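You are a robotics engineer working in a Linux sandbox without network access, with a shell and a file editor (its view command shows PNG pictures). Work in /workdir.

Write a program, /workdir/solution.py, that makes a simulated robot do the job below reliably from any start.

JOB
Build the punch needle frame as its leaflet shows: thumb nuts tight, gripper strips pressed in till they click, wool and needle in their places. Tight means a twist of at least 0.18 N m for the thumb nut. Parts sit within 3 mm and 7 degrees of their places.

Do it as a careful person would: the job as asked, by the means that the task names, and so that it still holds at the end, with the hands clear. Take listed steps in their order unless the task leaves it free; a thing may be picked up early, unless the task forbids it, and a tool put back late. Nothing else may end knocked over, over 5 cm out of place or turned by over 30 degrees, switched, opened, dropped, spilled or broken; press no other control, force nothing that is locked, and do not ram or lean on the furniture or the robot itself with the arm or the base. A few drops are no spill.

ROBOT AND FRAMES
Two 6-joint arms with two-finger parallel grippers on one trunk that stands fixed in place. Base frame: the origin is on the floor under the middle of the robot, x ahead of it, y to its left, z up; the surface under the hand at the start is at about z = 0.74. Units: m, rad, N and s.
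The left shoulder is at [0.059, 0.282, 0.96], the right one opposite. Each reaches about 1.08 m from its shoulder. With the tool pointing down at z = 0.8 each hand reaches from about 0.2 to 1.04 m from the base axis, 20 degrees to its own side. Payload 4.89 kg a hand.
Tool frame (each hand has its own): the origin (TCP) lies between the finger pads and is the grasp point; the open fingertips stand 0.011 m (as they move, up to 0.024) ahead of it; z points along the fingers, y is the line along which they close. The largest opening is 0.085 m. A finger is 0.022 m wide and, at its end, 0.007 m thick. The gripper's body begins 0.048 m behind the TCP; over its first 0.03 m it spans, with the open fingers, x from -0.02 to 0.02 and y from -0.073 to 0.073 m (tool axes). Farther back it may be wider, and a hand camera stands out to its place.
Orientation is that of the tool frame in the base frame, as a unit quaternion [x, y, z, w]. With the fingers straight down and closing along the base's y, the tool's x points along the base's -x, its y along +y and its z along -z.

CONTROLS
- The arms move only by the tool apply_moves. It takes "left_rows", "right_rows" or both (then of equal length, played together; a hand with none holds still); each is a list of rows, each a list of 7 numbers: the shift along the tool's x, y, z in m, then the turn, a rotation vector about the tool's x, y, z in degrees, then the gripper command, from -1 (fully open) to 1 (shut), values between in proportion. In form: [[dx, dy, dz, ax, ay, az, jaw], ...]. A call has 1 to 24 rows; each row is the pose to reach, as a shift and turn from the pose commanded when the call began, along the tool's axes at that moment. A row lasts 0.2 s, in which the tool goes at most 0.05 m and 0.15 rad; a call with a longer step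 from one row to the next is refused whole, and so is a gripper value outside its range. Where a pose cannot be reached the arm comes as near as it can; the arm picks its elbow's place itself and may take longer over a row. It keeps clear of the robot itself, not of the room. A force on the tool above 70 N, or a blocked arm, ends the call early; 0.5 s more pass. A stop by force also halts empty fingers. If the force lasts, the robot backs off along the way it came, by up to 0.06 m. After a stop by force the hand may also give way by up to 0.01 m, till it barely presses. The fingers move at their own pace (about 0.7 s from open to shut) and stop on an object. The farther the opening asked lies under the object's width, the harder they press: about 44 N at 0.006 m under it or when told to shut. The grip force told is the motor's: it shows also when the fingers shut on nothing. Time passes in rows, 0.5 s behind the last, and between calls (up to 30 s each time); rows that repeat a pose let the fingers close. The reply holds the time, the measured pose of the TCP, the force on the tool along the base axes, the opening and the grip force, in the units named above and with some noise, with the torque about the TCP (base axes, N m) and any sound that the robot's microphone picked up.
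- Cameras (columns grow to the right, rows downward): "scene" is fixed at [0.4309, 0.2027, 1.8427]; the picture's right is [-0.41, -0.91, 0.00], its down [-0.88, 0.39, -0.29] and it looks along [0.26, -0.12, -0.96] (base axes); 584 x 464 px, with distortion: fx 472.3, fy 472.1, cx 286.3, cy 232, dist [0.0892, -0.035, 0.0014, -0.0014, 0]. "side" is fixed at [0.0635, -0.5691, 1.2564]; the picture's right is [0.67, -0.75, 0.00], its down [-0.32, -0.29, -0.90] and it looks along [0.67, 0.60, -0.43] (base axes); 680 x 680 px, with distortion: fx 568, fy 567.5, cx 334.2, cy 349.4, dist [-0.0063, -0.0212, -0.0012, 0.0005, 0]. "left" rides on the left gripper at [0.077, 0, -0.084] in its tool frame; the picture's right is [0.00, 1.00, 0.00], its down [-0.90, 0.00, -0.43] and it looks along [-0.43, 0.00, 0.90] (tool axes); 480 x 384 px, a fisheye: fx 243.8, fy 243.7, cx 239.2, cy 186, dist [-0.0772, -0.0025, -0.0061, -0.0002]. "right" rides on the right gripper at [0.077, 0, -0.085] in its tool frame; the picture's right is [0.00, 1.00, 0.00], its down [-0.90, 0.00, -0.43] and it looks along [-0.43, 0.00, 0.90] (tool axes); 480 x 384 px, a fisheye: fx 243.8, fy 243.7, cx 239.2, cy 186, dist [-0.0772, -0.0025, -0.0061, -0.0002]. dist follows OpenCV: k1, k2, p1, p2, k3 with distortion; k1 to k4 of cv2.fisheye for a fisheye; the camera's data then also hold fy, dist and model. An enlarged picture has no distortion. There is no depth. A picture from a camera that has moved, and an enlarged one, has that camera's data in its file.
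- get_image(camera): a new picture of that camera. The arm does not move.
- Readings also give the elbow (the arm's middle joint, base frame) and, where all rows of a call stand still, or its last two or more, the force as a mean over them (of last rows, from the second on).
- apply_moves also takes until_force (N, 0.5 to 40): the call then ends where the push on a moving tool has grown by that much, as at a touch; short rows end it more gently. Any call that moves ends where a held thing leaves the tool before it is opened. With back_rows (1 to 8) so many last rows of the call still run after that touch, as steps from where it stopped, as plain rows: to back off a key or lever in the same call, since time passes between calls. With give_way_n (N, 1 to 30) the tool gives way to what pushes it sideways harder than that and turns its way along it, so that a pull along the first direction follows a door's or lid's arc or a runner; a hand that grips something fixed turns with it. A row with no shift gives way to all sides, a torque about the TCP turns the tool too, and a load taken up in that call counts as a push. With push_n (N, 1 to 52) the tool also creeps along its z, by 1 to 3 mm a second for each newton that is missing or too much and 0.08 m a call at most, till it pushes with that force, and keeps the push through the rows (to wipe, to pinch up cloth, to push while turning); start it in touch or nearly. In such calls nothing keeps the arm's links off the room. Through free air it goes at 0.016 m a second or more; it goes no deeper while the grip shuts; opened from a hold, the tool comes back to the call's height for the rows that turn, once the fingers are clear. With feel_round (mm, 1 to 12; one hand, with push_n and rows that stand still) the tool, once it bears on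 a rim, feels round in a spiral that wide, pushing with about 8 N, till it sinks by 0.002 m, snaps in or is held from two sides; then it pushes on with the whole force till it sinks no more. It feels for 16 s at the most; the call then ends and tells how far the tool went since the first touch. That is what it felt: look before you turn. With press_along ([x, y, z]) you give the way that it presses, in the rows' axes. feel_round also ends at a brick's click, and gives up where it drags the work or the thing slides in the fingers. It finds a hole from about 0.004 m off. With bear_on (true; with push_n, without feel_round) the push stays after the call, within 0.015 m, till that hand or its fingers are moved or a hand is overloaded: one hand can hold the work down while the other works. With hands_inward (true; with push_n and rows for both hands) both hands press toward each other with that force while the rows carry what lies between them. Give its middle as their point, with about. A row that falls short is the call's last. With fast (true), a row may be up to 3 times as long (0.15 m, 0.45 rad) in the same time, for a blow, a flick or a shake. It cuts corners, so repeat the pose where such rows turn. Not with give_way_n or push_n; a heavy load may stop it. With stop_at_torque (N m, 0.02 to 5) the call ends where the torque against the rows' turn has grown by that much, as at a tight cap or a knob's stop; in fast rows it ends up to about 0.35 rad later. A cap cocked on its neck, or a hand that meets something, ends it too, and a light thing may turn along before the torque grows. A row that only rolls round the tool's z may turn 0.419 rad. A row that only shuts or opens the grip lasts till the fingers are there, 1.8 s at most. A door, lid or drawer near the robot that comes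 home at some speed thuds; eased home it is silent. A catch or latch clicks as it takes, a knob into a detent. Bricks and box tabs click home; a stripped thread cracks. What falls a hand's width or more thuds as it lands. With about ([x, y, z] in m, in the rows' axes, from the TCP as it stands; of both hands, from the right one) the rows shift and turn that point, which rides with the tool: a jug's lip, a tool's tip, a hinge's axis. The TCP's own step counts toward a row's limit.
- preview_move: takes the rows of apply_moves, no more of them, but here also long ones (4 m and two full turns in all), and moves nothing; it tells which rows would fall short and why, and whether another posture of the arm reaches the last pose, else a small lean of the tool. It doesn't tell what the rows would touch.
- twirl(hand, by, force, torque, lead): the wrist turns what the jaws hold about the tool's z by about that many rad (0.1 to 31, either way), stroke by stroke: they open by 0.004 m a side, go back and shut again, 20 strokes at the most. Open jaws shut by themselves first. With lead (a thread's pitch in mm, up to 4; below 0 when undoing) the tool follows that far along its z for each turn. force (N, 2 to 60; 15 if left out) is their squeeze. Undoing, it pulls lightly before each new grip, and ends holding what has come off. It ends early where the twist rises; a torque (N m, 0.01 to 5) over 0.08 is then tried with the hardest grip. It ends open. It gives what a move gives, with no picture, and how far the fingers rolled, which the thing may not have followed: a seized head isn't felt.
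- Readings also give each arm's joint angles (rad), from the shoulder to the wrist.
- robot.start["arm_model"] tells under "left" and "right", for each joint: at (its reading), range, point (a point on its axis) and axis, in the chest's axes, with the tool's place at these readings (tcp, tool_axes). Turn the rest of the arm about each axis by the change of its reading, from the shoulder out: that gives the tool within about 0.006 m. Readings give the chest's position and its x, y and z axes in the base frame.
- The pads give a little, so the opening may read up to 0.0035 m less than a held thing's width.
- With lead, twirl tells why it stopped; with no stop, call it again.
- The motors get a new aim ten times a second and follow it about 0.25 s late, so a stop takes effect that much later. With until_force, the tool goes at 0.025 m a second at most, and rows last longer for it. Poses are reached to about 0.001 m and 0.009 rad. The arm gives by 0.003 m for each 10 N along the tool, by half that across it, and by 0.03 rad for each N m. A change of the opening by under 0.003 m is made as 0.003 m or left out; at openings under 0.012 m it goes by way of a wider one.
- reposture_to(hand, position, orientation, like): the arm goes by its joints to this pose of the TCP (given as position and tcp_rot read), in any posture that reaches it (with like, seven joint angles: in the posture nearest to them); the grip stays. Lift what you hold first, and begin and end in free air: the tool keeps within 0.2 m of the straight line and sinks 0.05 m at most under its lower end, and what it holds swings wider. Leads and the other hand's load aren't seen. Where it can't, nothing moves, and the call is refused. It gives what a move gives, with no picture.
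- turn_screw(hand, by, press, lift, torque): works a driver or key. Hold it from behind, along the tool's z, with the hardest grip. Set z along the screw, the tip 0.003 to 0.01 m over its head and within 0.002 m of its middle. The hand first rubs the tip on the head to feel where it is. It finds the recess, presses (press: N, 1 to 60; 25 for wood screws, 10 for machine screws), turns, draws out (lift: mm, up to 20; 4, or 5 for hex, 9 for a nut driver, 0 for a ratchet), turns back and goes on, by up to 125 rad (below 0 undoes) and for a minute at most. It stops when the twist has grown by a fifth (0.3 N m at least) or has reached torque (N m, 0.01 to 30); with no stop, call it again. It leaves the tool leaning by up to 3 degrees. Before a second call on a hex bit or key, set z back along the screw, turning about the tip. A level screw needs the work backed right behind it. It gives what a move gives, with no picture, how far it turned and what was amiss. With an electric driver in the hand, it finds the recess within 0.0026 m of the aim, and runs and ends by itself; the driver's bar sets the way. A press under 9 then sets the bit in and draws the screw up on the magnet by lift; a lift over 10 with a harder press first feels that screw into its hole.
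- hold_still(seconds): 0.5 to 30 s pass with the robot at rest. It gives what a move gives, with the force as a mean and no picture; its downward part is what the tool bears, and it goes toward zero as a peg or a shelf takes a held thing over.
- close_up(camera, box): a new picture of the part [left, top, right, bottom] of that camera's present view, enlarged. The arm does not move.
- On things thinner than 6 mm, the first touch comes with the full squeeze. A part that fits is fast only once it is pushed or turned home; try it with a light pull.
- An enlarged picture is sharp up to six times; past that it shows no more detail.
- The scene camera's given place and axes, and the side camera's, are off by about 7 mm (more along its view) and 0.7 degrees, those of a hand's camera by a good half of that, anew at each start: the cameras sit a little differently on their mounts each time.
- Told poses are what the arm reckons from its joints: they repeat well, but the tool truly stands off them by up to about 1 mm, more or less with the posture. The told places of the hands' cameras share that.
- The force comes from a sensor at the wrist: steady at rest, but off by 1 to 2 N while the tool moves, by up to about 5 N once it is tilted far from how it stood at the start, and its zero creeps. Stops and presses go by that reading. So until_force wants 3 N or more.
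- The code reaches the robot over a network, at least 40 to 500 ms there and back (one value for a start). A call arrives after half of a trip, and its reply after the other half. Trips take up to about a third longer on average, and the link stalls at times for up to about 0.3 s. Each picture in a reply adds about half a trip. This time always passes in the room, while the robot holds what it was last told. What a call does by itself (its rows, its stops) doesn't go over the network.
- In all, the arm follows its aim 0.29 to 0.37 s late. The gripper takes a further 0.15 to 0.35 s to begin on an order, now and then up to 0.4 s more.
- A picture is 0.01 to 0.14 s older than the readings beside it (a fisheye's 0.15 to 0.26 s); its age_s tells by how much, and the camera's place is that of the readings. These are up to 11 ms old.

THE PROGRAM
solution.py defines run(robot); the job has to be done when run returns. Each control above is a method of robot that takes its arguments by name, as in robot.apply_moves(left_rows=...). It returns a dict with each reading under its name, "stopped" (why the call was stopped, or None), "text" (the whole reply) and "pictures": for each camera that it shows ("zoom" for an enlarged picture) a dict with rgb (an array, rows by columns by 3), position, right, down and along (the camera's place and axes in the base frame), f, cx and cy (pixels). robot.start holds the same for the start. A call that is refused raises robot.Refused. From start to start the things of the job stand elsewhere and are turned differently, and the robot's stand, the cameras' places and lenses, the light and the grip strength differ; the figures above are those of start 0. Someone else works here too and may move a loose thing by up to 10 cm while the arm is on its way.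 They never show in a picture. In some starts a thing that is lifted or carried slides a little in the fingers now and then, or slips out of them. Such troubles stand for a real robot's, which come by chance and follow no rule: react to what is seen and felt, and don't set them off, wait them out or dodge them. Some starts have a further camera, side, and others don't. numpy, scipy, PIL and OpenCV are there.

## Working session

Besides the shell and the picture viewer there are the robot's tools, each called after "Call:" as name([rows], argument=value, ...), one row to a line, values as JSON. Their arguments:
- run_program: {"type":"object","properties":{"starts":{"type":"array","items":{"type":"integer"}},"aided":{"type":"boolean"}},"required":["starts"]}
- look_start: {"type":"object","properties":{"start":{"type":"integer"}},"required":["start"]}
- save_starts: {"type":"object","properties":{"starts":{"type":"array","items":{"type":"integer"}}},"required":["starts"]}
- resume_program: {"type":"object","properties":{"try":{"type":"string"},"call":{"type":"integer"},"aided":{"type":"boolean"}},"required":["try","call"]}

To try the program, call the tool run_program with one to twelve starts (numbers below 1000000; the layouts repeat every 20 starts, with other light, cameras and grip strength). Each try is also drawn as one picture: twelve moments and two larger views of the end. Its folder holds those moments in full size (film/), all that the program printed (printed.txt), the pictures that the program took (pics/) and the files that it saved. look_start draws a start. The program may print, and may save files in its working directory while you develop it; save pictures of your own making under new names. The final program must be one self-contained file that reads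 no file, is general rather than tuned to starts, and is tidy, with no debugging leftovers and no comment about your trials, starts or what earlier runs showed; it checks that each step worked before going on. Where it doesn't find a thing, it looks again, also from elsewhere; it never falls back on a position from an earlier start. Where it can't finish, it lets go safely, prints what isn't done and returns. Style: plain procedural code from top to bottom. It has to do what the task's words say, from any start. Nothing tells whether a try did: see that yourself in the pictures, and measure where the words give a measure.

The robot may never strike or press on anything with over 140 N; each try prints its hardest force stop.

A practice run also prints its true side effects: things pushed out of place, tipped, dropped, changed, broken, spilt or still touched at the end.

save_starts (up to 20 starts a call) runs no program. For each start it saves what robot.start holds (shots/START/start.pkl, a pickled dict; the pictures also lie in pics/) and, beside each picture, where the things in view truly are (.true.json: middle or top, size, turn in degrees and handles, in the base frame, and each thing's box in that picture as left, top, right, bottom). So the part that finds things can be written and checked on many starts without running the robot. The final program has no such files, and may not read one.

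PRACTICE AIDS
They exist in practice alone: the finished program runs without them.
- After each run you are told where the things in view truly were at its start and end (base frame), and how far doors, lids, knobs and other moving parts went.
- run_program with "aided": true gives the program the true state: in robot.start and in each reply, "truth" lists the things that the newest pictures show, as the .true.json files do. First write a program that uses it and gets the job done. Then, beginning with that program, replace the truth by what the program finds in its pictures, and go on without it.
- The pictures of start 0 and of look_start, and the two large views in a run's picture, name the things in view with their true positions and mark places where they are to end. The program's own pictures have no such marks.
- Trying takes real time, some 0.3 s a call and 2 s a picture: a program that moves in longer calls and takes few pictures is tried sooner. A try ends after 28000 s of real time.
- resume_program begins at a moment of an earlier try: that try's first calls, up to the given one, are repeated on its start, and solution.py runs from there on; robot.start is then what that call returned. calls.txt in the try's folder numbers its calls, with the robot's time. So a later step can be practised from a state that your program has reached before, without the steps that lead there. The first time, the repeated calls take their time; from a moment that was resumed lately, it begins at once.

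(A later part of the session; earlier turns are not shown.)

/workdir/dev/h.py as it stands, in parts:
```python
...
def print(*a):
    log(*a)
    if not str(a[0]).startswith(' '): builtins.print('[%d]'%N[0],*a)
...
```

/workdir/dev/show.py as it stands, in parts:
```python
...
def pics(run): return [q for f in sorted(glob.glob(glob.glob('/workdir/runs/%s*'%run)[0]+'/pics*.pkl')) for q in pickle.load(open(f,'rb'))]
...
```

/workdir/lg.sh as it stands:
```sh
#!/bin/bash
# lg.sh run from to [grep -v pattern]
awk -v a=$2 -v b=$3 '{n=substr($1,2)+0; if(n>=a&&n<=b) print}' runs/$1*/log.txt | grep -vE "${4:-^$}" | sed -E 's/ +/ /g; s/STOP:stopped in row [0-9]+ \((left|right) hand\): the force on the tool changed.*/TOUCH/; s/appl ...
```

Call:
run_program(starts=[179,165,166,167,168,169,170,171,172,175,176,193])

```text
start 179: the program ran to its end; ended at 2595 s after 1190 calls; force stops 0; side effects: none; picture: runs/038_start179/film.png
truly, at the start (base frame, m): frame base middle [0.804, 0.163, 0.763], turned -89.0 degrees; frame leg middle [0.635, -0.238, 0.813], turned -93.0 degrees; frame leg middle [0.707, -0.242, 0.813], turned -93.0 degrees; frame leg middle [0.779, -0.245, 0.813], turned -93.0 degrees; frame leg middle [0.851, -0.249, 0.813], turned -93.0 degrees; long rail middle [0.779, 0.597, 0.756], turned -2.0 degrees; long rail middle [0.777, 0.539, 0.756], turned -2.0 degrees; short rail middle [0.775, 0.481, 0.756], turned -2.0 degrees; short rail middle [0.774, 0.423, 0.756], turned -2.0 degrees; wool spindle middle [0.848, -0.149, 0.791], turned -93.0 degrees; rug wool cake middle [0.59, 0.046, 0.767], turned 41.0 degrees; rug needle middle [0.845, -0.193, 0.809], turned -93.0 degrees; thumb nut middle [0.56, 0.246, 0.748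], turned -25.0 degrees; thumb nut middle [0.616, 0.246, 0.754], turned -95.0 degrees; thumb nut middle [0.62, 0.202, 0.754], turned 96.0 degrees; thumb nut middle [0.601, 0.305, 0.754], turned 70.0 degrees
truly, at the end (base frame, m): frame base middle [0.803, 0.163, 0.763], turned -89.0 degrees; frame leg middle [0.719, 0.079, 0.809], turned -91.0 degrees; frame leg middle [0.716, 0.309, 0.809], turned -91.0 degrees; frame leg middle [0.889, 0.082, 0.809], turned 0.0 degrees; frame leg middle [0.886, 0.311, 0.809], turned 179.0 degrees; long rail middle [0.717, 0.193, 0.849], turned -89.0 degrees; long rail middle [0.888, 0.197, 0.849], turned -89.0 degrees; short rail middle [0.8, 0.31, 0.849], turned 1.0 degrees; short rail middle [0.804, 0.08, 0.849], turned 2.0 degrees; wool spindle middle [0.864, 0.029, 0.787], turned -28.0 degrees; rug wool cake middle [0.865, 0.03, 0.785], turned -17.0 degrees; rug needle middle [0.745, 0.027, 0.809], turned -119.0 degrees; thumb nut middle [0.719, 0.079, 0.867], turned -72.0 degrees; thumb nut middle [0.886, 0.311, 0.867], turned -55.0 degrees; thumb nut middle [0.889, 0.082, 0.867], turned 78.0 degrees; thumb nut middle [0.716, 0.309, 0.867], turned 48.0 degrees
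[119] Setback: the base did not show where it was.
[139] Setback: the base did not show where it was.
[254] Setback: the base did not show where it was.
[293] Setback: the base did not show where it was.
[313] Setback: the base did not show where it was.
[534] Setback: the base did not show where it was.
[1041] Setback: the fingertips did not find what they were to slide.
[1190] DONE 19 3658s

start 165: the program ran to its end; ended at 2025 s after 906 calls; force stops 0; side effects: none; picture: runs/038_start165/film.png
truly, at the start (base frame, m): frame base middle [0.631, 0.108, 0.763], turned -90.0 degrees; frame leg middle [0.47, -0.325, 0.813], turned -83.0 degrees; frame leg middle [0.541, -0.316, 0.813], turned -83.0 degrees; frame leg middle [0.613, -0.307, 0.813], turned -83.0 degrees; frame leg middle [0.684, -0.299, 0.813], turned -83.0 degrees; long rail middle [0.572, 0.541, 0.756], turned 7.0 degrees; long rail middle [0.579, 0.483, 0.756], turned 7.0 degrees; short rail middle [0.585, 0.426, 0.756], turned 7.0 degrees; short rail middle [0.592, 0.368, 0.756], turned 7.0 degrees; wool spindle middle [0.664, -0.2, 0.791], turned -83.0 degrees; rug wool cake middle [0.46, -0.01, 0.767], turned -90.0 degrees; rug needle middle [0.669, -0.245, 0.809], turned -83.0 degrees; thumb nut middle [0.46, 0.245, 0.754], turned -90.0 degrees; thumb nut middle [0.476, 0.119, 0.754], turned -135.0 degrees; thumb nut middle [0.402, 0.06, 0.748], turned -170.0 degrees; thumb nut middle [0.466, 0.182, 0.754], turned -162.0 degrees
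truly, at the end (base frame, m): frame base middle [0.63, 0.109, 0.763], turned -90.0 degrees; frame leg middle [0.545, 0.026, 0.809], turned -91.0 degrees; frame leg middle [0.545, 0.256, 0.809], turned -2.0 degrees; frame leg middle [0.714, 0.026, 0.809], turned -92.0 degrees; frame leg middle [0.715, 0.256, 0.809], turned -1.0 degrees; long rail middle [0.544, 0.141, 0.849], turned -90.0 degrees; long rail middle [0.715, 0.142, 0.849], turned -90.0 degrees; short rail middle [0.629, 0.256, 0.849], turned 0.0 degrees; short rail middle [0.629, 0.026, 0.849], turned 0.0 degrees; wool spindle middle [0.689, -0.026, 0.787], turned -60.0 degrees; rug wool cake middle [0.689, -0.026, 0.785], turned -150.0 degrees; rug needle middle [0.569, -0.026, 0.809], turned -120.0 degrees; thumb nut middle [0.715, 0.256, 0.867], turned -107.0 degrees; thumb nut middle [0.714, 0.026, 0.867], turned -157.0 degrees; thumb nut middle [0.545, 0.026, 0.867], turned 141.0 degrees; thumb nut middle [0.545, 0.256, 0.867], turned -178.0 degrees
[409] Setback: the fingers met something on their way to the nut.
[719] Setback: the long strip does not click in.
[906] DONE 19 2984s

start 166: the program ran to its end; ended at 2263 s after 955 calls; force stops 0; side effects: none; picture: runs/038_start166/film.png
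truly, at the start (base frame, m): frame base middle [0.769, 0.161, 0.763], turned -89.0 degrees; frame leg middle [0.559, -0.255, 0.813], turned -86.0 degrees; frame leg middle [0.631, -0.25, 0.813], turned -86.0 degrees; frame leg middle [0.703, -0.246, 0.813], turned -86.0 degrees; frame leg middle [0.775, -0.241, 0.813], turned -86.0 degrees; long rail middle [0.66, 0.607, 0.756], turned 5.0 degrees; long rail middle [0.664, 0.549, 0.756], turned 5.0 degrees; short rail middle [0.669, 0.492, 0.756], turned 5.0 degrees; short rail middle [0.674, 0.434, 0.756], turned 5.0 degrees; wool spindle middle [0.761, -0.142, 0.791], turned -86.0 degrees; rug wool cake middle [0.577, 0.047, 0.767], turned -82.0 degrees; rug needle middle [0.763, -0.187, 0.809], turned -86.0 degrees; thumb nut middle [0.564, 0.289, 0.754], turned 91.0 degrees; thumb nut middle [0.551, 0.243, 0.754], turned -82.0 degrees; thumb nut middle [0.578, 0.2, 0.754], turned 47.0 degrees; thumb nut middle [0.549, 0.107, 0.754], turned 33.0 degrees
truly, at the end (base frame, m): frame base middle [0.768, 0.16, 0.763], turned -88.0 degrees; frame leg middle [0.686, 0.075, 0.809], turned -90.0 degrees; frame leg middle [0.678, 0.305, 0.809], turned -90.0 degrees; frame leg middle [0.855, 0.08, 0.809], turned -90.0 degrees; frame leg middle [0.849, 0.31, 0.809], turned 0.0 degrees; long rail middle [0.682, 0.19, 0.849], turned -88.0 degrees; long rail middle [0.851, 0.196, 0.849], turned -88.0 degrees; short rail middle [0.763, 0.308, 0.849], turned 2.0 degrees; short rail middle [0.77, 0.078, 0.849], turned 2.0 degrees; wool spindle middle [0.832, 0.027, 0.787], turned -58.0 degrees; rug wool cake middle [0.832, 0.028, 0.785], turned -140.0 degrees; rug needle middle [0.712, 0.023, 0.809], turned -117.0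 degrees; thumb nut middle [0.849, 0.31, 0.867], turned 76.0 degrees; thumb nut middle [0.678, 0.305, 0.867], turned -100.0 degrees; thumb nut middle [0.855, 0.08, 0.867], turned -1.0 degrees; thumb nut middle [0.686, 0.075, 0.867], turned -13.0 degrees
[955] DONE 19 3331s

start 167: the program ran to its end; ended at 2408 s after 963 calls; force stops 0; side effects: none; picture: runs/038_start167/film.png
truly, at the start (base frame, m): frame base middle [0.629, 0.114, 0.763], turned -91.0 degrees; frame leg middle [0.501, -0.291, 0.813], turned -91.0 degrees; frame leg middle [0.573, -0.292, 0.813], turned -91.0 degrees; frame leg middle [0.645, -0.293, 0.813], turned -91.0 degrees; frame leg middle [0.717, -0.294, 0.813], turned -91.0 degrees; long rail middle [0.592, 0.565, 0.756], turned 5.0 degrees; long rail middle [0.597, 0.507, 0.756], turned 5.0 degrees; short rail middle [0.602, 0.449, 0.756], turned 5.0 degrees; short rail middle [0.608, 0.392, 0.756], turned 5.0 degrees; wool spindle middle [0.71, -0.193, 0.791], turned -91.0 degrees; rug wool cake middle [0.46, -0.01, 0.767], turned -90.0 degrees; rug needle middle [0.71, -0.238, 0.809], turned -91.0 degrees; thumb nut middle [0.473, 0.235, 0.754], turned 166.0 degrees; thumb nut middle [0.47, 0.179, 0.754], turned 17.0 degrees; thumb nut middle [0.46, 0.129, 0.754], turned -90.0 degrees; thumb nut middle [0.461, 0.054, 0.754], turned -145.0 degrees
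truly, at the end (base frame, m): frame base middle [0.629, 0.114, 0.763], turned -91.0 degrees; frame leg middle [0.543, 0.032, 0.809], turned -93.0 degrees; frame leg middle [0.546, 0.263, 0.809], turned -3.0 degrees; frame leg middle [0.712, 0.03, 0.809], turned -93.0 degrees; frame leg middle [0.716, 0.26, 0.809], turned 177.0 degrees; long rail middle [0.544, 0.147, 0.849], turned -91.0 degrees; long rail middle [0.714, 0.146, 0.849], turned -91.0 degrees; short rail middle [0.63, 0.261, 0.849], turned -1.0 degrees; short rail middle [0.627, 0.031, 0.849], turned -1.0 degrees; wool spindle middle [0.687, -0.021, 0.787], turned -60.0 degrees; rug wool cake middle [0.687, -0.021, 0.785], turned -151.0 degrees; rug needle middle [0.567, -0.02, 0.809], turned 22.0 degrees; thumb nut middle [0.716, 0.26, 0.867], turned 148.0 degrees; thumb nut middle [0.546, 0.263, 0.867], turned 25.0 degrees; thumb nut middle [0.543, 0.032, 0.867], turned -107.0 degrees; thumb nut middle [0.712, 0.03, 0.867], turned -167.0 degrees
[916] Setback: the needle has slipped out.
[963] DONE 19 3509s

start 168: the program ran to its end; ended at 2859 s after 1126 calls; force stops 0; side effects: none; picture: runs/038_start168/film.png
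truly, at the start (base frame, m): frame base middle [0.79, 0.011, 0.763], turned -87.0 degrees; frame leg middle [0.661, -0.412, 0.813], turned -87.0 degrees; frame leg middle [0.733, -0.408, 0.813], turned -87.0 degrees; frame leg middle [0.805, -0.405, 0.813], turned -87.0 degrees; frame leg middle [0.876, -0.402, 0.813], turned -87.0 degrees; long rail middle [0.711, 0.461, 0.756], turned 23.0 degrees; long rail middle [0.734, 0.408, 0.756], turned 23.0 degrees; short rail middle [0.756, 0.354, 0.756], turned 23.0 degrees; short rail middle [0.779, 0.301, 0.756], turned 23.0 degrees; wool spindle middle [0.864, -0.302, 0.791], turned -87.0 degrees; rug wool cake middle [0.602, -0.127, 0.767], turned -175.0 degrees; rug needle middle [0.866, -0.347, 0.809], turned -87.0 degrees; thumb nut middle [0.593, 0.04, 0.754], turned 75.0 degrees; thumb nut middle [0.61, 0.087, 0.754], turned -90.0 degrees; thumb nut middle [0.554, 0.106, 0.748], turned -20.0 degrees; thumb nut middle [0.61, -0.029, 0.754], turned -90.0 degrees
truly, at the end (base frame, m): frame base middle [0.789, 0.009, 0.763], turned -87.0 degrees; frame leg middle [0.709, -0.078, 0.809], turned -89.0 degrees; frame leg middle [0.695, 0.151, 0.809], turned -88.0 degrees; frame leg middle [0.878, -0.069, 0.809], turned -88.0 degrees; frame leg middle [0.865, 0.161, 0.809], turned 2.0 degrees; long rail middle [0.701, 0.036, 0.849], turned -87.0 degrees; long rail middle [0.871, 0.046, 0.849], turned -87.0 degrees; short rail middle [0.78, 0.156, 0.849], turned 3.0 degrees; short rail middle [0.792, -0.074, 0.849], turned 3.0 degrees; wool spindle middle [0.856, -0.122, 0.787], turned -27.0 degrees; rug wool cake middle [0.857, -0.122, 0.785], turned 69.0 degrees; rug needle middle [0.737, -0.129, 0.809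], turned -117.0 degrees; thumb nut middle [0.709, -0.078, 0.867], turned 30.0 degrees; thumb nut middle [0.865, 0.161, 0.867], turned -74.0 degrees; thumb nut middle [0.695, 0.151, 0.867], turned -35.0 degrees; thumb nut middle [0.878, -0.069, 0.867], turned -107.0 degrees
[682] Setback: the long strip does not click in.
[734] Setback: the left hand has no clear way.
[978] Setback: the short strip does not click in.
[1126] DONE 19 3974s

start 169: the program ran to its end; ended at 2495 s after 1140 calls; force stops 0; side effects: none; picture: runs/038_start169/film.png
truly, at the start (base frame, m): frame base middle [0.782, 0.21, 0.763], turned -90.0 degrees; frame leg middle [0.651, -0.223, 0.813], turned -82.0 degrees; frame leg middle [0.722, -0.213, 0.813], turned -82.0 degrees; frame leg middle [0.793, -0.203, 0.813], turned -82.0 degrees; frame leg middle [0.865, -0.193, 0.813], turned -82.0 degrees; long rail middle [0.743, 0.62, 0.756], turned -4.0 degrees; long rail middle [0.74, 0.562, 0.756], turned -4.0 degrees; short rail middle [0.736, 0.504, 0.756], turned -4.0 degrees; short rail middle [0.732, 0.447, 0.756], turned -4.0 degrees; wool spindle middle [0.843, -0.095, 0.791], turned -82.0 degrees; rug wool cake middle [0.616, 0.079, 0.767], turned -36.0 degrees; rug needle middle [0.849, -0.14, 0.809], turned -82.0 degrees; thumb nut middle [0.611, 0.334, 0.754], turned -3.0 degrees; thumb nut middle [0.6, 0.244, 0.754], turned -149.0 degrees; thumb nut middle [0.553, 0.312, 0.748], turned 71.0 degrees; thumb nut middle [0.615, 0.154, 0.754], turned 24.0 degrees
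truly, at the end (base frame, m): frame base middle [0.783, 0.211, 0.763], turned -90.0 degrees; frame leg middle [0.698, 0.129, 0.809], turned -92.0 degrees; frame leg middle [0.7, 0.359, 0.809], turned -93.0 degrees; frame leg middle [0.868, 0.127, 0.809], turned -3.0 degrees; frame leg middle [0.87, 0.357, 0.809], turned -3.0 degrees; long rail middle [0.698, 0.244, 0.849], turned -91.0 degrees; long rail middle [0.869, 0.242, 0.849], turned -90.0 degrees; short rail middle [0.784, 0.359, 0.849], turned 0.0 degrees; short rail middle [0.782, 0.128, 0.849], turned -1.0 degrees; wool spindle middle [0.842, 0.076, 0.787], turned -60.0 degrees; rug wool cake middle [0.843, 0.077, 0.785], turned -98.0 degrees; rug needle middle [0.723, 0.077, 0.809], turned -99.0 degrees; thumb nut middle [0.87, 0.357, 0.867], turned -24.0 degrees; thumb nut middle [0.7, 0.359, 0.867], turned -169.0 degrees; thumb nut middle [0.698, 0.129, 0.867], turned 59.0 degrees; thumb nut middle [0.868, 0.127, 0.867], turned 6.0 degrees
[840] Setback: the fingertips did not find what they were to slide.
[855] Setback: there is no way to take the short strip.
[1014] Setback: the short strip does not click in.
[1140] DONE 19 3718s

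start 170: the program ran to its end; ended at 2475 s after 922 calls; force stops 0; side effects: none; picture: runs/038_start170/film.png
truly, at the start (base frame, m): frame base middle [0.795, 0.103, 0.763], turned -89.0 degrees; frame leg middle [0.624, -0.295, 0.813], turned -90.0 degrees; frame leg middle [0.696, -0.295, 0.813], turned -90.0 degrees; frame leg middle [0.768, -0.295, 0.813], turned -90.0 degrees; frame leg middle [0.84, -0.295, 0.813], turned -90.0 degrees; long rail middle [0.76, 0.522, 0.756], turned 1.0 degrees; long rail middle [0.761, 0.464, 0.756], turned 1.0 degrees; short rail middle [0.761, 0.406, 0.756], turned 1.0 degrees; short rail middle [0.762, 0.348, 0.756], turned 1.0 degrees; wool spindle middle [0.832, -0.195, 0.791], turned -90.0 degrees; rug wool cake middle [0.6, 0.002, 0.767], turned -93.0 degrees; rug needle middle [0.832, -0.24, 0.809], turned -90.0 degrees; thumb nut middle [0.612, 0.257, 0.754], turned -93.0 degrees; thumb nut middle [0.609, 0.199, 0.754], turned -93.0 degrees; thumb nut middle [0.606, 0.141, 0.754], turned -93.0 degrees; thumb nut middle [0.603, 0.083, 0.754], turned -93.0 degrees
truly, at the end (base frame, m): frame base middle [0.795, 0.103, 0.763], turned -89.0 degrees; frame leg middle [0.711, 0.019, 0.809], turned -91.0 degrees; frame leg middle [0.708, 0.249, 0.809], turned -91.0 degrees; frame leg middle [0.881, 0.021, 0.809], turned -90.0 degrees; frame leg middle [0.878, 0.25, 0.809], turned -2.0 degrees; long rail middle [0.709, 0.134, 0.849], turned -90.0 degrees; long rail middle [0.88, 0.136, 0.849], turned -90.0 degrees; short rail middle [0.794, 0.25, 0.849], turned 1.0 degrees; short rail middle [0.795, 0.02, 0.849], turned 1.0 degrees; wool spindle middle [0.856, -0.032, 0.787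], turned -116.0 degrees; rug wool cake middle [0.856, -0.032, 0.785], turned 148.0 degrees; rug needle middle [0.736, -0.033, 0.809], turned -120.0 degrees; thumb nut middle [0.878, 0.25, 0.867], turned -113.0 degrees; thumb nut middle [0.708, 0.249, 0.867], turned -108.0 degrees; thumb nut middle [0.711, 0.019, 0.867], turned -111.0 degrees; thumb nut middle [0.881, 0.021, 0.867], turned -111.0 degrees
[922] DONE 19 3278s

start 171: the program ran to its end; ended at 2214 s after 880 calls; force stops 0; side effects: none; picture: runs/038_start171/film.png
truly, at the start (base frame, m): frame base middle [0.689, 0.204, 0.763], turned -89.0 degrees; frame leg middle [0.512, -0.218, 0.813], turned -86.0 degrees; frame leg middle [0.584, -0.213, 0.813], turned -86.0 degrees; frame leg middle [0.656, -0.208, 0.813], turned -86.0 degrees; frame leg middle [0.728, -0.203, 0.813], turned -86.0 degrees; long rail middle [0.631, 0.665, 0.756], turned 14.0 degrees; long rail middle [0.645, 0.609, 0.756], turned 14.0 degrees; short rail middle [0.66, 0.553, 0.756], turned 14.0 degrees; short rail middle [0.674, 0.497, 0.756], turned 14.0 degrees; wool spindle middle [0.713, -0.104, 0.791], turned -86.0 degrees; rug wool cake middle [0.51, 0.09, 0.767], turned -90.0 degrees; rug needle middle [0.716, -0.149, 0.809], turned -86.0 degrees; thumb nut middle [0.51, 0.345, 0.754], turned -90.0 degrees; thumb nut middle [0.453, 0.321, 0.748], turned -106.0 degrees; thumb nut middle [0.51, 0.229, 0.754], turned -90.0 degrees; thumb nut middle [0.51, 0.171, 0.754], turned -90.0 degrees
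truly, at the end (base frame, m): frame base middle [0.69, 0.204, 0.763], turned -89.0 degrees; frame leg middle [0.607, 0.119, 0.809], turned -91.0 degrees; frame leg middle [0.602, 0.349, 0.809], turned 0.0 degrees; frame leg middle [0.777, 0.123, 0.809], turned -91.0 degrees; frame leg middle [0.772, 0.353, 0.809], turned -1.0 degrees; long rail middle [0.604, 0.234, 0.849], turned -89.0 degrees; long rail middle [0.775, 0.238, 0.849], turned -89.0 degrees; short rail middle [0.686, 0.351, 0.849], turned 1.0 degrees; short rail middle [0.691, 0.121, 0.849], turned 1.0 degrees; wool spindle middle [0.752, 0.07, 0.787], turned -59.0 degrees; rug wool cake middle [0.753, 0.071, 0.785], turned -148.0 degrees; rug needle middle [0.633, 0.068, 0.809], turned -90.0 degrees; thumb nut middle [0.772, 0.353, 0.867], turned -102.0 degrees; thumb nut middle [0.602, 0.349, 0.867], turned -124.0 degrees; thumb nut middle [0.607, 0.119, 0.867], turned -133.0 degrees; thumb nut middle [0.777, 0.123, 0.867], turned -111.0 degrees
[236] Setback: the fingers missed the long rail.
[880] DONE 19 3086s

start 172: the program ran to its end; ended at 2609 s after 1174 calls; force stops 0; side effects: none; picture: runs/038_start172/film.png
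truly, at the start (base frame, m): frame base middle [0.801, 0.206, 0.763], turned -88.0 degrees; frame leg middle [0.607, -0.198, 0.813], turned -91.0 degrees; frame leg middle [0.679, -0.199, 0.813], turned -91.0 degrees; frame leg middle [0.751, -0.2, 0.813], turned -91.0 degrees; frame leg middle [0.823, -0.201, 0.813], turned -91.0 degrees; long rail middle [0.725, 0.618, 0.756], turned 2.0 degrees; long rail middle [0.728, 0.56, 0.756], turned 2.0 degrees; short rail middle [0.73, 0.502, 0.756], turned 2.0 degrees; short rail middle [0.733, 0.445, 0.756], turned 2.0 degrees; wool spindle middle [0.817, -0.101, 0.791], turned -91.0 degrees; rug wool cake middle [0.61, 0.09, 0.767], turned -90.0 degrees; rug needle middle [0.816, -0.146, 0.809], turned -91.0 degrees; thumb nut middle [0.61, 0.345, 0.754], turned -90.0 degrees; thumb nut middle [0.624, 0.302, 0.754], turned -8.0 degrees; thumb nut middle [0.593, 0.186, 0.754], turned -156.0 degrees; thumb nut middle [0.553, 0.326, 0.748], turned -129.0 degrees
truly, at the end (base frame, m): frame base middle [0.799, 0.207, 0.763], turned -87.0 degrees; frame leg middle [0.719, 0.12, 0.809], turned -89.0 degrees; frame leg middle [0.707, 0.349, 0.809], turned -89.0 degrees; frame leg middle [0.888, 0.128, 0.809], turned -89.0 degrees; frame leg middle [0.877, 0.358, 0.809], turned 1.0 degrees; long rail middle [0.713, 0.234, 0.849], turned -87.0 degrees; long rail middle [0.883, 0.243, 0.849], turned -87.0 degrees; short rail middle [0.792, 0.354, 0.849], turned 3.0 degrees; short rail middle [0.803, 0.124, 0.849], turned 3.0 degrees; wool spindle middle [0.866, 0.075, 0.787], turned 59.0 degrees; rug wool cake middle [0.866, 0.076, 0.785], turned -147.0 degrees; rug needle middle [0.746, 0.069, 0.809], turned -118.0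 degrees; thumb nut middle [0.707, 0.349, 0.867], turned -105.0 degrees; thumb nut middle [0.877, 0.358, 0.867], turned 5.0 degrees; thumb nut middle [0.888, 0.128, 0.867], turned -174.0 degrees; thumb nut middle [0.719, 0.12, 0.867], turned -177.0 degrees
[55] Setback: the spindle has slipped out.
[89] Setback: the fingers missed the spindle.
[115] Setback: the fingers missed the spindle.
[246] Setback: the leg has slipped out.
[1028] Setback: the short strip does not click in.
[1174] DONE 19 3799s

start 175: the program ran to its end; ended at 2138 s after 981 calls; force stops 0; side effects: none; picture: runs/038_start175/film.png
truly, at the start (base frame, m): frame base middle [0.644, 0.106, 0.763], turned -90.0 degrees; frame leg middle [0.47, -0.303, 0.813], turned -90.0 degrees; frame leg middle [0.542, -0.302, 0.813], turned -90.0 degrees; frame leg middle [0.614, -0.302, 0.813], turned -90.0 degrees; frame leg middle [0.686, -0.302, 0.813], turned -90.0 degrees; long rail middle [0.592, 0.545, 0.756], turned 5.0 degrees; long rail middle [0.597, 0.487, 0.756], turned 5.0 degrees; short rail middle [0.602, 0.429, 0.756], turned 5.0 degrees; short rail middle [0.607, 0.371, 0.756], turned 5.0 degrees; wool spindle middle [0.678, -0.202, 0.791], turned -90.0 degrees; rug wool cake middle [0.433, -0.009, 0.767], turned -92.0 degrees; rug needle middle [0.678, -0.247, 0.809], turned -90.0 degrees; thumb nut middle [0.44, 0.246, 0.754], turned -92.0 degrees; thumb nut middle [0.439, 0.188, 0.754], turned -92.0 degrees; thumb nut middle [0.437, 0.13, 0.754], turned -92.0 degrees; thumb nut middle [0.437, 0.05, 0.754], turned -23.0 degrees
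truly, at the end (base frame, m): frame base middle [0.644, 0.106, 0.763], turned -90.0 degrees; frame leg middle [0.559, 0.023, 0.809], turned -92.0 degrees; frame leg middle [0.559, 0.253, 0.809], turned -2.0 degrees; frame leg middle [0.729, 0.023, 0.809], turned -92.0 degrees; frame leg middle [0.728, 0.253, 0.809], turned -1.0 degrees; long rail middle [0.558, 0.138, 0.849], turned -90.0 degrees; long rail middle [0.728, 0.138, 0.849], turned -90.0 degrees; short rail middle [0.644, 0.253, 0.849], turned 0.0 degrees; short rail middle [0.643, 0.023, 0.849], turned 0.0 degrees; wool spindle middle [0.704, -0.029, 0.787], turned -60.0 degrees; rug wool cake middle [0.703, -0.027, 0.785], turned -151.0 degrees; rug needle middle [0.584, -0.029, 0.809], turned -120.0 degrees; thumb nut middle [0.728, 0.253, 0.867], turned -112.0 degrees; thumb nut middle [0.559, 0.253, 0.867], turned -111.0 degrees; thumb nut middle [0.559, 0.023, 0.867], turned -111.0 degrees; thumb nut middle [0.729, 0.023, 0.867], turned -74.0 degrees
[238] Setback: the fingers missed the long rail.
[870] Setback: the fingertips did not find what they were to slide.
[981] DONE 19 3079s

start 176: the program ran to its end; ended at 2226 s after 972 calls; force stops 0; side effects: none; picture: runs/038_start176/film.png
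truly, at the start (base frame, m): frame base middle [0.682, 0.21, 0.763], turned -90.0 degrees; frame leg middle [0.524, -0.195, 0.813], turned -90.0 degrees; frame leg middle [0.596, -0.195, 0.813], turned -90.0 degrees; frame leg middle [0.668, -0.195, 0.813], turned -90.0 degrees; frame leg middle [0.74, -0.195, 0.813], turned -90.0 degrees; long rail middle [0.615, 0.651, 0.756], turned -6.0 degrees; long rail middle [0.61, 0.593, 0.756], turned -6.0 degrees; short rail middle [0.604, 0.535, 0.756], turned -6.0 degrees; short rail middle [0.598, 0.478, 0.756], turned -6.0 degrees; wool spindle middle [0.732, -0.095, 0.791], turned -90.0 degrees; rug wool cake middle [0.487, 0.087, 0.767], turned -91.0 degrees; rug needle middle [0.732, -0.14, 0.809], turned -90.0 degrees; thumb nut middle [0.491, 0.342, 0.754], turned -91.0 degrees; thumb nut middle [0.49, 0.284, 0.754], turned -91.0 degrees; thumb nut middle [0.489, 0.226, 0.754], turned -91.0 degrees; thumb nut middle [0.49, 0.18, 0.754], turned 144.0 degrees
truly, at the end (base frame, m): frame base middle [0.682, 0.209, 0.763], turned -90.0 degrees; frame leg middle [0.597, 0.126, 0.809], turned -92.0 degrees; frame leg middle [0.597, 0.356, 0.809], turned -92.0 degrees; frame leg middle [0.767, 0.126, 0.809], turned -92.0 degrees; frame leg middle [0.766, 0.356, 0.809], turned -1.0 degrees; long rail middle [0.596, 0.24, 0.849], turned -90.0 degrees; long rail middle [0.766, 0.241, 0.849], turned -90.0 degrees; short rail middle [0.681, 0.356, 0.849], turned 0.0 degrees; short rail middle [0.682, 0.125, 0.849], turned 0.0 degrees; wool spindle middle [0.742, 0.074, 0.787], turned -59.0 degrees; rug wool cake middle [0.743, 0.073, 0.785], turned -150.0 degrees; rug needle middle [0.622, 0.074, 0.809], turned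 -98.0 degrees; thumb nut middle [0.766, 0.356, 0.867], turned -123.0 degrees; thumb nut middle [0.597, 0.356, 0.867], turned -109.0 degrees; thumb nut middle [0.597, 0.126, 0.867], turned -143.0 degrees; thumb nut middle [0.767, 0.126, 0.867], turned -172.0 degrees
[750] Setback: the long strip has slipped out.
[972] DONE 19 3245s

start 193: the program ran to its end; ended at 2233 s after 920 calls; force stops 0; side effects: none; picture: runs/038_start193/film.png
truly, at the start (base frame, m): frame base middle [0.787, 0.218, 0.763], turned -91.0 degrees; frame leg middle [0.657, -0.194, 0.813], turned -91.0 degrees; frame leg middle [0.729, -0.195, 0.813], turned -91.0 degrees; frame leg middle [0.801, -0.195, 0.813], turned -91.0 degrees; frame leg middle [0.873, -0.196, 0.813], turned -91.0 degrees; long rail middle [0.718, 0.645, 0.756], turned -2.0 degrees; long rail middle [0.716, 0.587, 0.756], turned -2.0 degrees; short rail middle [0.713, 0.529, 0.756], turned -2.0 degrees; short rail middle [0.711, 0.471, 0.756], turned -2.0 degrees; wool spindle middle [0.866, -0.096, 0.791], turned -91.0 degrees; rug wool cake middle [0.6, 0.068, 0.767], turned -70.0 degrees; rug needle middle [0.866, -0.141, 0.809], turned -91.0 degrees; thumb nut middle [0.613, 0.349, 0.754], turned 103.0 degrees; thumb nut middle [0.609, 0.28, 0.754], turned -90.0 degrees; thumb nut middle [0.609, 0.222, 0.754], turned -90.0 degrees; thumb nut middle [0.608, 0.164, 0.754], turned -90.0 degrees
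truly, at the end (base frame, m): frame base middle [0.785, 0.217, 0.763], turned -91.0 degrees; frame leg middle [0.699, 0.135, 0.809], turned -93.0 degrees; frame leg middle [0.703, 0.365, 0.809], turned -93.0 degrees; frame leg middle [0.869, 0.132, 0.809], turned -3.0 degrees; frame leg middle [0.873, 0.362, 0.809], turned 177.0 degrees; long rail middle [0.701, 0.25, 0.849], turned -91.0 degrees; long rail middle [0.871, 0.247, 0.849], turned -91.0 degrees; short rail middle [0.788, 0.364, 0.849], turned -1.0 degrees; short rail middle [0.784, 0.134, 0.849], turned -1.0 degrees; wool spindle middle [0.843, 0.08, 0.787], turned -61.0 degrees; rug wool cake middle [0.843, 0.082, 0.785], turned -135.0 degrees; rug needle middle [0.723, 0.082, 0.809], turned -121.0 degrees; thumb nut middle [0.873, 0.362, 0.867], turned -8.0 degrees; thumb nut middle [0.703, 0.365, 0.867], turned -110.0 degrees; thumb nut middle [0.699, 0.135, 0.867], turned -109.0 degrees; thumb nut middle [0.869, 0.132, 0.867], turned -109.0 degrees
[739] Setback: the fingertips did not find what they were to slide.
[920] DONE 19 3011s
```

```bash
cd /workdir; for d in runs/038_*; do echo "== $d $(grep MB $d/log.txt)"; grep -E "OFFSET|press_on|lower .*strip|Setback.*(slide|click|way)|check_host .* rail" $d/log.txt | sed -E 's/ +/ /g; s/fit check_host (long|short) rail/host/; s/ d \[.*//; s/press_on \(0, 0.3, -0.3\) \(22, 36, 50\)/P/; s/press_on \[(-?0.3)\] \(\)/f\1/; s/ False//; s/lower (long|short) strip/\1/; s/^\[[0-9]+\] //' | tr '\n' ';' | sed 's/OFFSET/\n   OFF/g'; echo; done
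```

```text
== runs/038_start165 [906] MB 271
Setback: the fingers met something on their way to the nut.;
   OFF -0.002;host 0.70;long 4.5 -> -1.8;
   OFF 0.002;host 0.97;long 3.0 -> 0.3;P 5.1;f0.3 3.6;f-0.3 3.8;Setback: the long strip does not click in.;P 0.5 True;
   OFF 0.003;host 0.78;short 5.6 -> 2.0;P 0.0 True;
   OFF 0.002;host 0.93;short -0.0 -> -0.1;P 0.1 True;
== runs/038_start166 [955] MB 274

   OFF -0.002;host 0.89;long 3.2 -> 1.8;P -0.3 True;
   OFF -0.003;host 0.93;long 3.9 -> 2.8;host 0.92;long 1.9 -> 1.8;P 0.9;f0.3 2.8;f-0.3 -1.5;P -1.7 True;
   OFF -0.0025;host 0.86;short 4.0 -> 3.4;host 0.80;short 2.7 -> -1.0;P 2.1 True;
   OFF -0.002;host 0.91;short 4.8 -> 1.7;P -0.7 True;
== runs/038_start167 [963] MB 283

   OFF 0.0025;host 0.96;long 5.5 -> 1.3;P 0.7 True;
   OFF -0.0025;host 0.94;long 1.1 -> 1.1;P -0.3 True;
   OFF -0.0025;host 0.88;short 4.9 -> -0.8;P 1.5 True;
   OFF 0.0025;host 0.94;short 5.6 -> 0.8;P 0.4 True;
== runs/038_start168 [1126] MB 283

   OFF 0.003;host 0.86;long -0.0 -> -0.1;P 1.5;f0.3 -11.5;f-0.3 -11.5;Setback: the long strip does not click in.;Setback: the left hand has no clear way.;long 1.2 -> 0.8;
   OFF -0.0025;host 0.92;long 2.7 -> -0.1;P 1.7 True;
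   OFF -0.0025;host 0.81;short 5.0 -> 0.8;P -0.3 True;
   OFF 0.003;host 0.76;short 4.1 -> 2.7;host 0.84;short 2.3 -> 2.3;P 0.3;f0.3 -1.2;f-0.3 2.0;P 0.5;f0.3 -1.8;f-0.3 2.3;P 0.6;Setback: the short strip does not click in.;host 0.97;short -0.7 -> -0.6;P 0.7 True;host 0.86;long 3.9 -> 0.1;P -0.0 True;
== runs/038_start169 [1140] MB 304

   OFF 0.002;host 0.77;long 2.7 -> 0.3;P 0.5 True;
   OFF 0.0025;host 0.96;long 3.5 -> 0.2;P 1.6 True;
   OFF 0.0025;host 0.87;short 4.9 -> 2.6;host 0.91;short 3.2 -> 1.5;P 2.6;f0.3 0.4;f-0.3 4.5;Setback: the fingertips did not find what they were to slide.;Setback: there is no way to take the short strip.;host 0.90;short 0.5 -> 0.5;P -0.2 True;
   OFF -0.003;host 0.91;short 0.3 -> 0.3;P 2.0;f0.3 0.8;f-0.3 3.7;P 1.9;f0.3 0.0;f-0.3 4.2;P 1.9;Setback: the short strip does not click in.;host 0.91;short 0.9 -> 0.8;P -0.9 True;
== runs/038_start170 [922] MB 274

   OFF 0.0025;host 0.81;long 2.0 -> 2.0;P 0.7;f0.3 2.8;f-0.3 -0.8;
   OFF 0.003;host 0.97;long 2.9 -> 1.3;P 0.9 True;
   OFF 0.002;host 0.91;short 4.2 -> -1.1;P 2.4 True;
   OFF -0.002;host 0.92;short 4.4 -> 1.1;P 0.7 True;
== runs/038_start171 [880] MB 279

   OFF 0.0025;host 0.92;long 4.9 -> 2.1;P 0.3 True;
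   OFF 0.002;host 0.92;long 3.7 -> 1.0;P -0.2 True;
   OFF 0.003;host 0.98;short 3.6 -> -0.8;P 1.4 True;
   OFF -0.003;host 0.90;short 4.8 -> -0.7;P 1.3 True;
== runs/038_start172 [1174] MB 282

   OFF 0.002;host 0.70;long 4.8 -> 5.0;host 0.88;long 3.9 -> 2.6;host 0.89;long 5.4 -> 2.3;P -0.1 True;
   OFF -0.0025;host 0.77;long 3.5 -> 0.1;P 1.1 True;
   OFF -0.003;host 0.91;short 4.5 -> 1.2;P 2.6;f0.3 0.5;f-0.3 4.7;P 2.5;f0.3 0.7;f-0.3 4.5;P 2.3;Setback: the short strip does not click in.;host 0.84;short 4.2 -> 1.5;P -0.8 True;
   OFF -0.0025;host 0.94;short 4.5 -> -0.2;P 1.6 True;
== runs/038_start175 [981] MB 293

   OFF 0.003;host 0.88;long 5.1 -> 1.6;
   OFF 0.003;host 0.88;long 4.0 -> -0.4;P 1.1 True;
   OFF -0.002;host 0.77;short 4.3 -> -0.2;P 0.6 True;
   OFF 0.002;host 0.88;short 3.7 -> 1.7;P 1.7;f0.3 4.1;f-0.3 0.0;Setback: the fingertips did not find what they were to slide.;host 0.83;short -1.4 -> -1.4;P 1.4 True;
== runs/038_start176 [972] MB 278

   OFF 0.0025;host 0.88;long 4.1 -> 0.8;P 2.0 True;
   OFF 0.003;host 0.92;long 6.1 -> 0.2;P 0.9 True;
   OFF -0.002;host 0.92;short 3.2 -> 0.8;P 0.9 True;
   OFF -0.002;host 0.93;short 4.7 -> -0.1;P 2.1 True;
== runs/038_start179 [1190] MB 285

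   OFF -0.002;host 0.84;long 2.8 -> 0.8;P 0.6 True;
   OFF 0.003;host 0.96;long 4.5 -> 1.4;P 1.3;f0.3 3.3;f-0.3 -0.6;P 1.8;f0.3 3.3;f-0.3 0.1;P -0.2 True;
   OFF -0.002;host 0.81;short 4.6 -> 2.8;host 0.84;short 0.6 -> 0.6;P 3.1;f0.3 1.1;f-0.3 4.7;P 2.7;f0.3 1.1;f-0.3 4.1;Setback: the fingertips did not find what they were to slide.;host 0.90;short 4.1 -> 0.9;P -0.3 True;
   OFF 0.0025;host 0.93;short 4.4 -> -0.1;P 1.5 True;
== runs/038_start193 [920] MB 275

   OFF -0.003;host 0.77;long 2.5 -> 1.2;P 1.8 True;
   OFF 0.003;host 0.96;long 5.2 -> 0.8;P 0.9 True;Setback: the fingertips did not find what they were to slide.;
   OFF -0.003;host 0.89;short 4.2 -> 0.2;P 2.0 True;
   OFF 0.003;host 0.92;short 5.8 -> 1.3;P 0.2 True;
```

```bash
cd /workdir; W=150 ./lg.sh 038_start179 85 140 'trim' | grep -E "check_base|!|confirm|relocate base|==" ; W=150 ./lg.sh 038_start179 240 320 'trim' | grep -E "check_base|!|confirm|relocate base|=="; head -5 runs/038_start179/log.txt;  cd dev; python3 show.py 038_start179 112 114 116 -b
```

```text
[87] == 1 leg
[106] fit check_base base 0.99 d [-0.8 0.3 -0.1] [0 0 4] at [803.6 162.7 763.9] 
[117] fit check_base base 0.19 d [-0.7 -0.7 0.9] [ 0 0 -4] at [802.9 162. 764.9] 
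[119] fit relocate base 0.99 d [-0. 0. -0.] [0 0 0] at [802.8 162.2 763.9] 
[119] ! the base did not show where it was
[119] confirm leg True [0.5 1. 3.6]
[121] fit check_base base 1.00 d [-0.1 -0. 0.1] [0 0 1] at [803.5 162.6 764.1] 
[129] == 1 leg
[137] fit check_base base 0.10 d [ 0.2 -0.8 0.1] [0 0 0] at [803.7 161.8 764.1] 
[139] fit relocate base 0.99 d [ 0. -0. -0.1] [0 0 0] at [803. 162.3 763.8] 
[139] ! the base did not show where it was
[139] confirm leg False [ 0.4 0.1 21.2]
[242] fit check_base base 0.70 d [-0.6 -0.2 0. ] [0 0 2] at [803.9 162.3 764. ] 
[242] fit confirm leg 0.54 d [0.2 0.1 0.9] [ 1 0 -14] at [719.8 78.7 747. ] 
[242] confirm leg True [ 0.2 1. 14.5]
[244] == 4 leg
[252] fit check_base base 0.10 d [-0.4 -0.4 -0.4] [0 0 3] at [803.5 162. 763.6] 
[254] fit relocate base 0.83 d [-0. 0. -0.2] [0 0 0] at [803.1 162.5 763.5] 
[254] ! the base did not show where it was
[254] confirm leg False [ 1.2 1.1 28.4]
[256] fit check_base base 0.85 d [-0.4 0.2 0.1] [0 0 4] at [803.5 162.5 764.1] 
[264] == 4 leg
[280] fit check_base base 0.99 d [-0.1 0.3 -0. ] [ 0 0 -1] at [803.5 162.9 764. ] 
[291] fit check_base base 0.17 d [ 0.1 -1.3 -0.3] [0 0 2] at [803.5 161.6 763.7] 
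[293] fit relocate base 0.82 d [-0. -0. -0.1] [0 0 0] at [803.2 162.2 763.7] 
[293] ! the base did not show where it was
[293] confirm leg True [ 0.8 2.1 32.1]
[295] fit check_base base 0.85 d [0.1 0.4 0.1] [0 0 1] at [803.5 163.3 764.1] 
[303] == 4 leg
[311] fit check_base base 0.18 d [ 0.1 -1.7 0. ] [ 0 0 -1] at [803.6 161.6 764. ] 
[313] fit relocate base 0.83 d [-0. 0. -0.] [0 0 0] at [803.3 162.6 763.9] 
[313] ! the base did not show where it was
[313] confirm leg False [ 0.2 1.1 16.8]
[315] fit check_base base 0.82 d [-0.1 -0.7 0.1] [0 0 0] at [803.5 162.6 764.1] 
[6]   leaflet 560 [  0. 130.] -0.000
[26]   leaflet 480 [-55. 155.] 0.000
[36] left [ 2.8  2.2 -4.4] [1.1 5.7 3. ]
[36] right [3.7 2.1 3.3] [ 0.9 -2.4 -2.8]
[36] survey []
```

```bash
cd /workdir/dev; python3 - <<'EOF'
from show import *
print([(q['n'],q['by']) for q in pics('038_start179') if 108<q['n']<140 or 246<q['n']<256])
EOF
python3 show.py 038_start179 115 117 135 137 250 252 -b
```

```text
[(111, 'check_grip<work_in'), (115, 'picture_of<two_views'), (117, 'picture_of<two_views'), (119, 'look<check_base'), (121, 'look<regroup'), (124, 'look<check_trays'), (127, 'look<check_trays'), (129, 'look<check_trays'), (131, 'picture_of<two_views'), (133, 'picture_of<two_views'), (135, 'picture_of<two_views'), (137, 'picture_of<two_views'), (139, 'look<check_base'), (248, 'picture_of<two_views'), (250, 'picture_of<two_views'), (252, 'picture_of<two_views'), (254, 'look<check_base')]
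```

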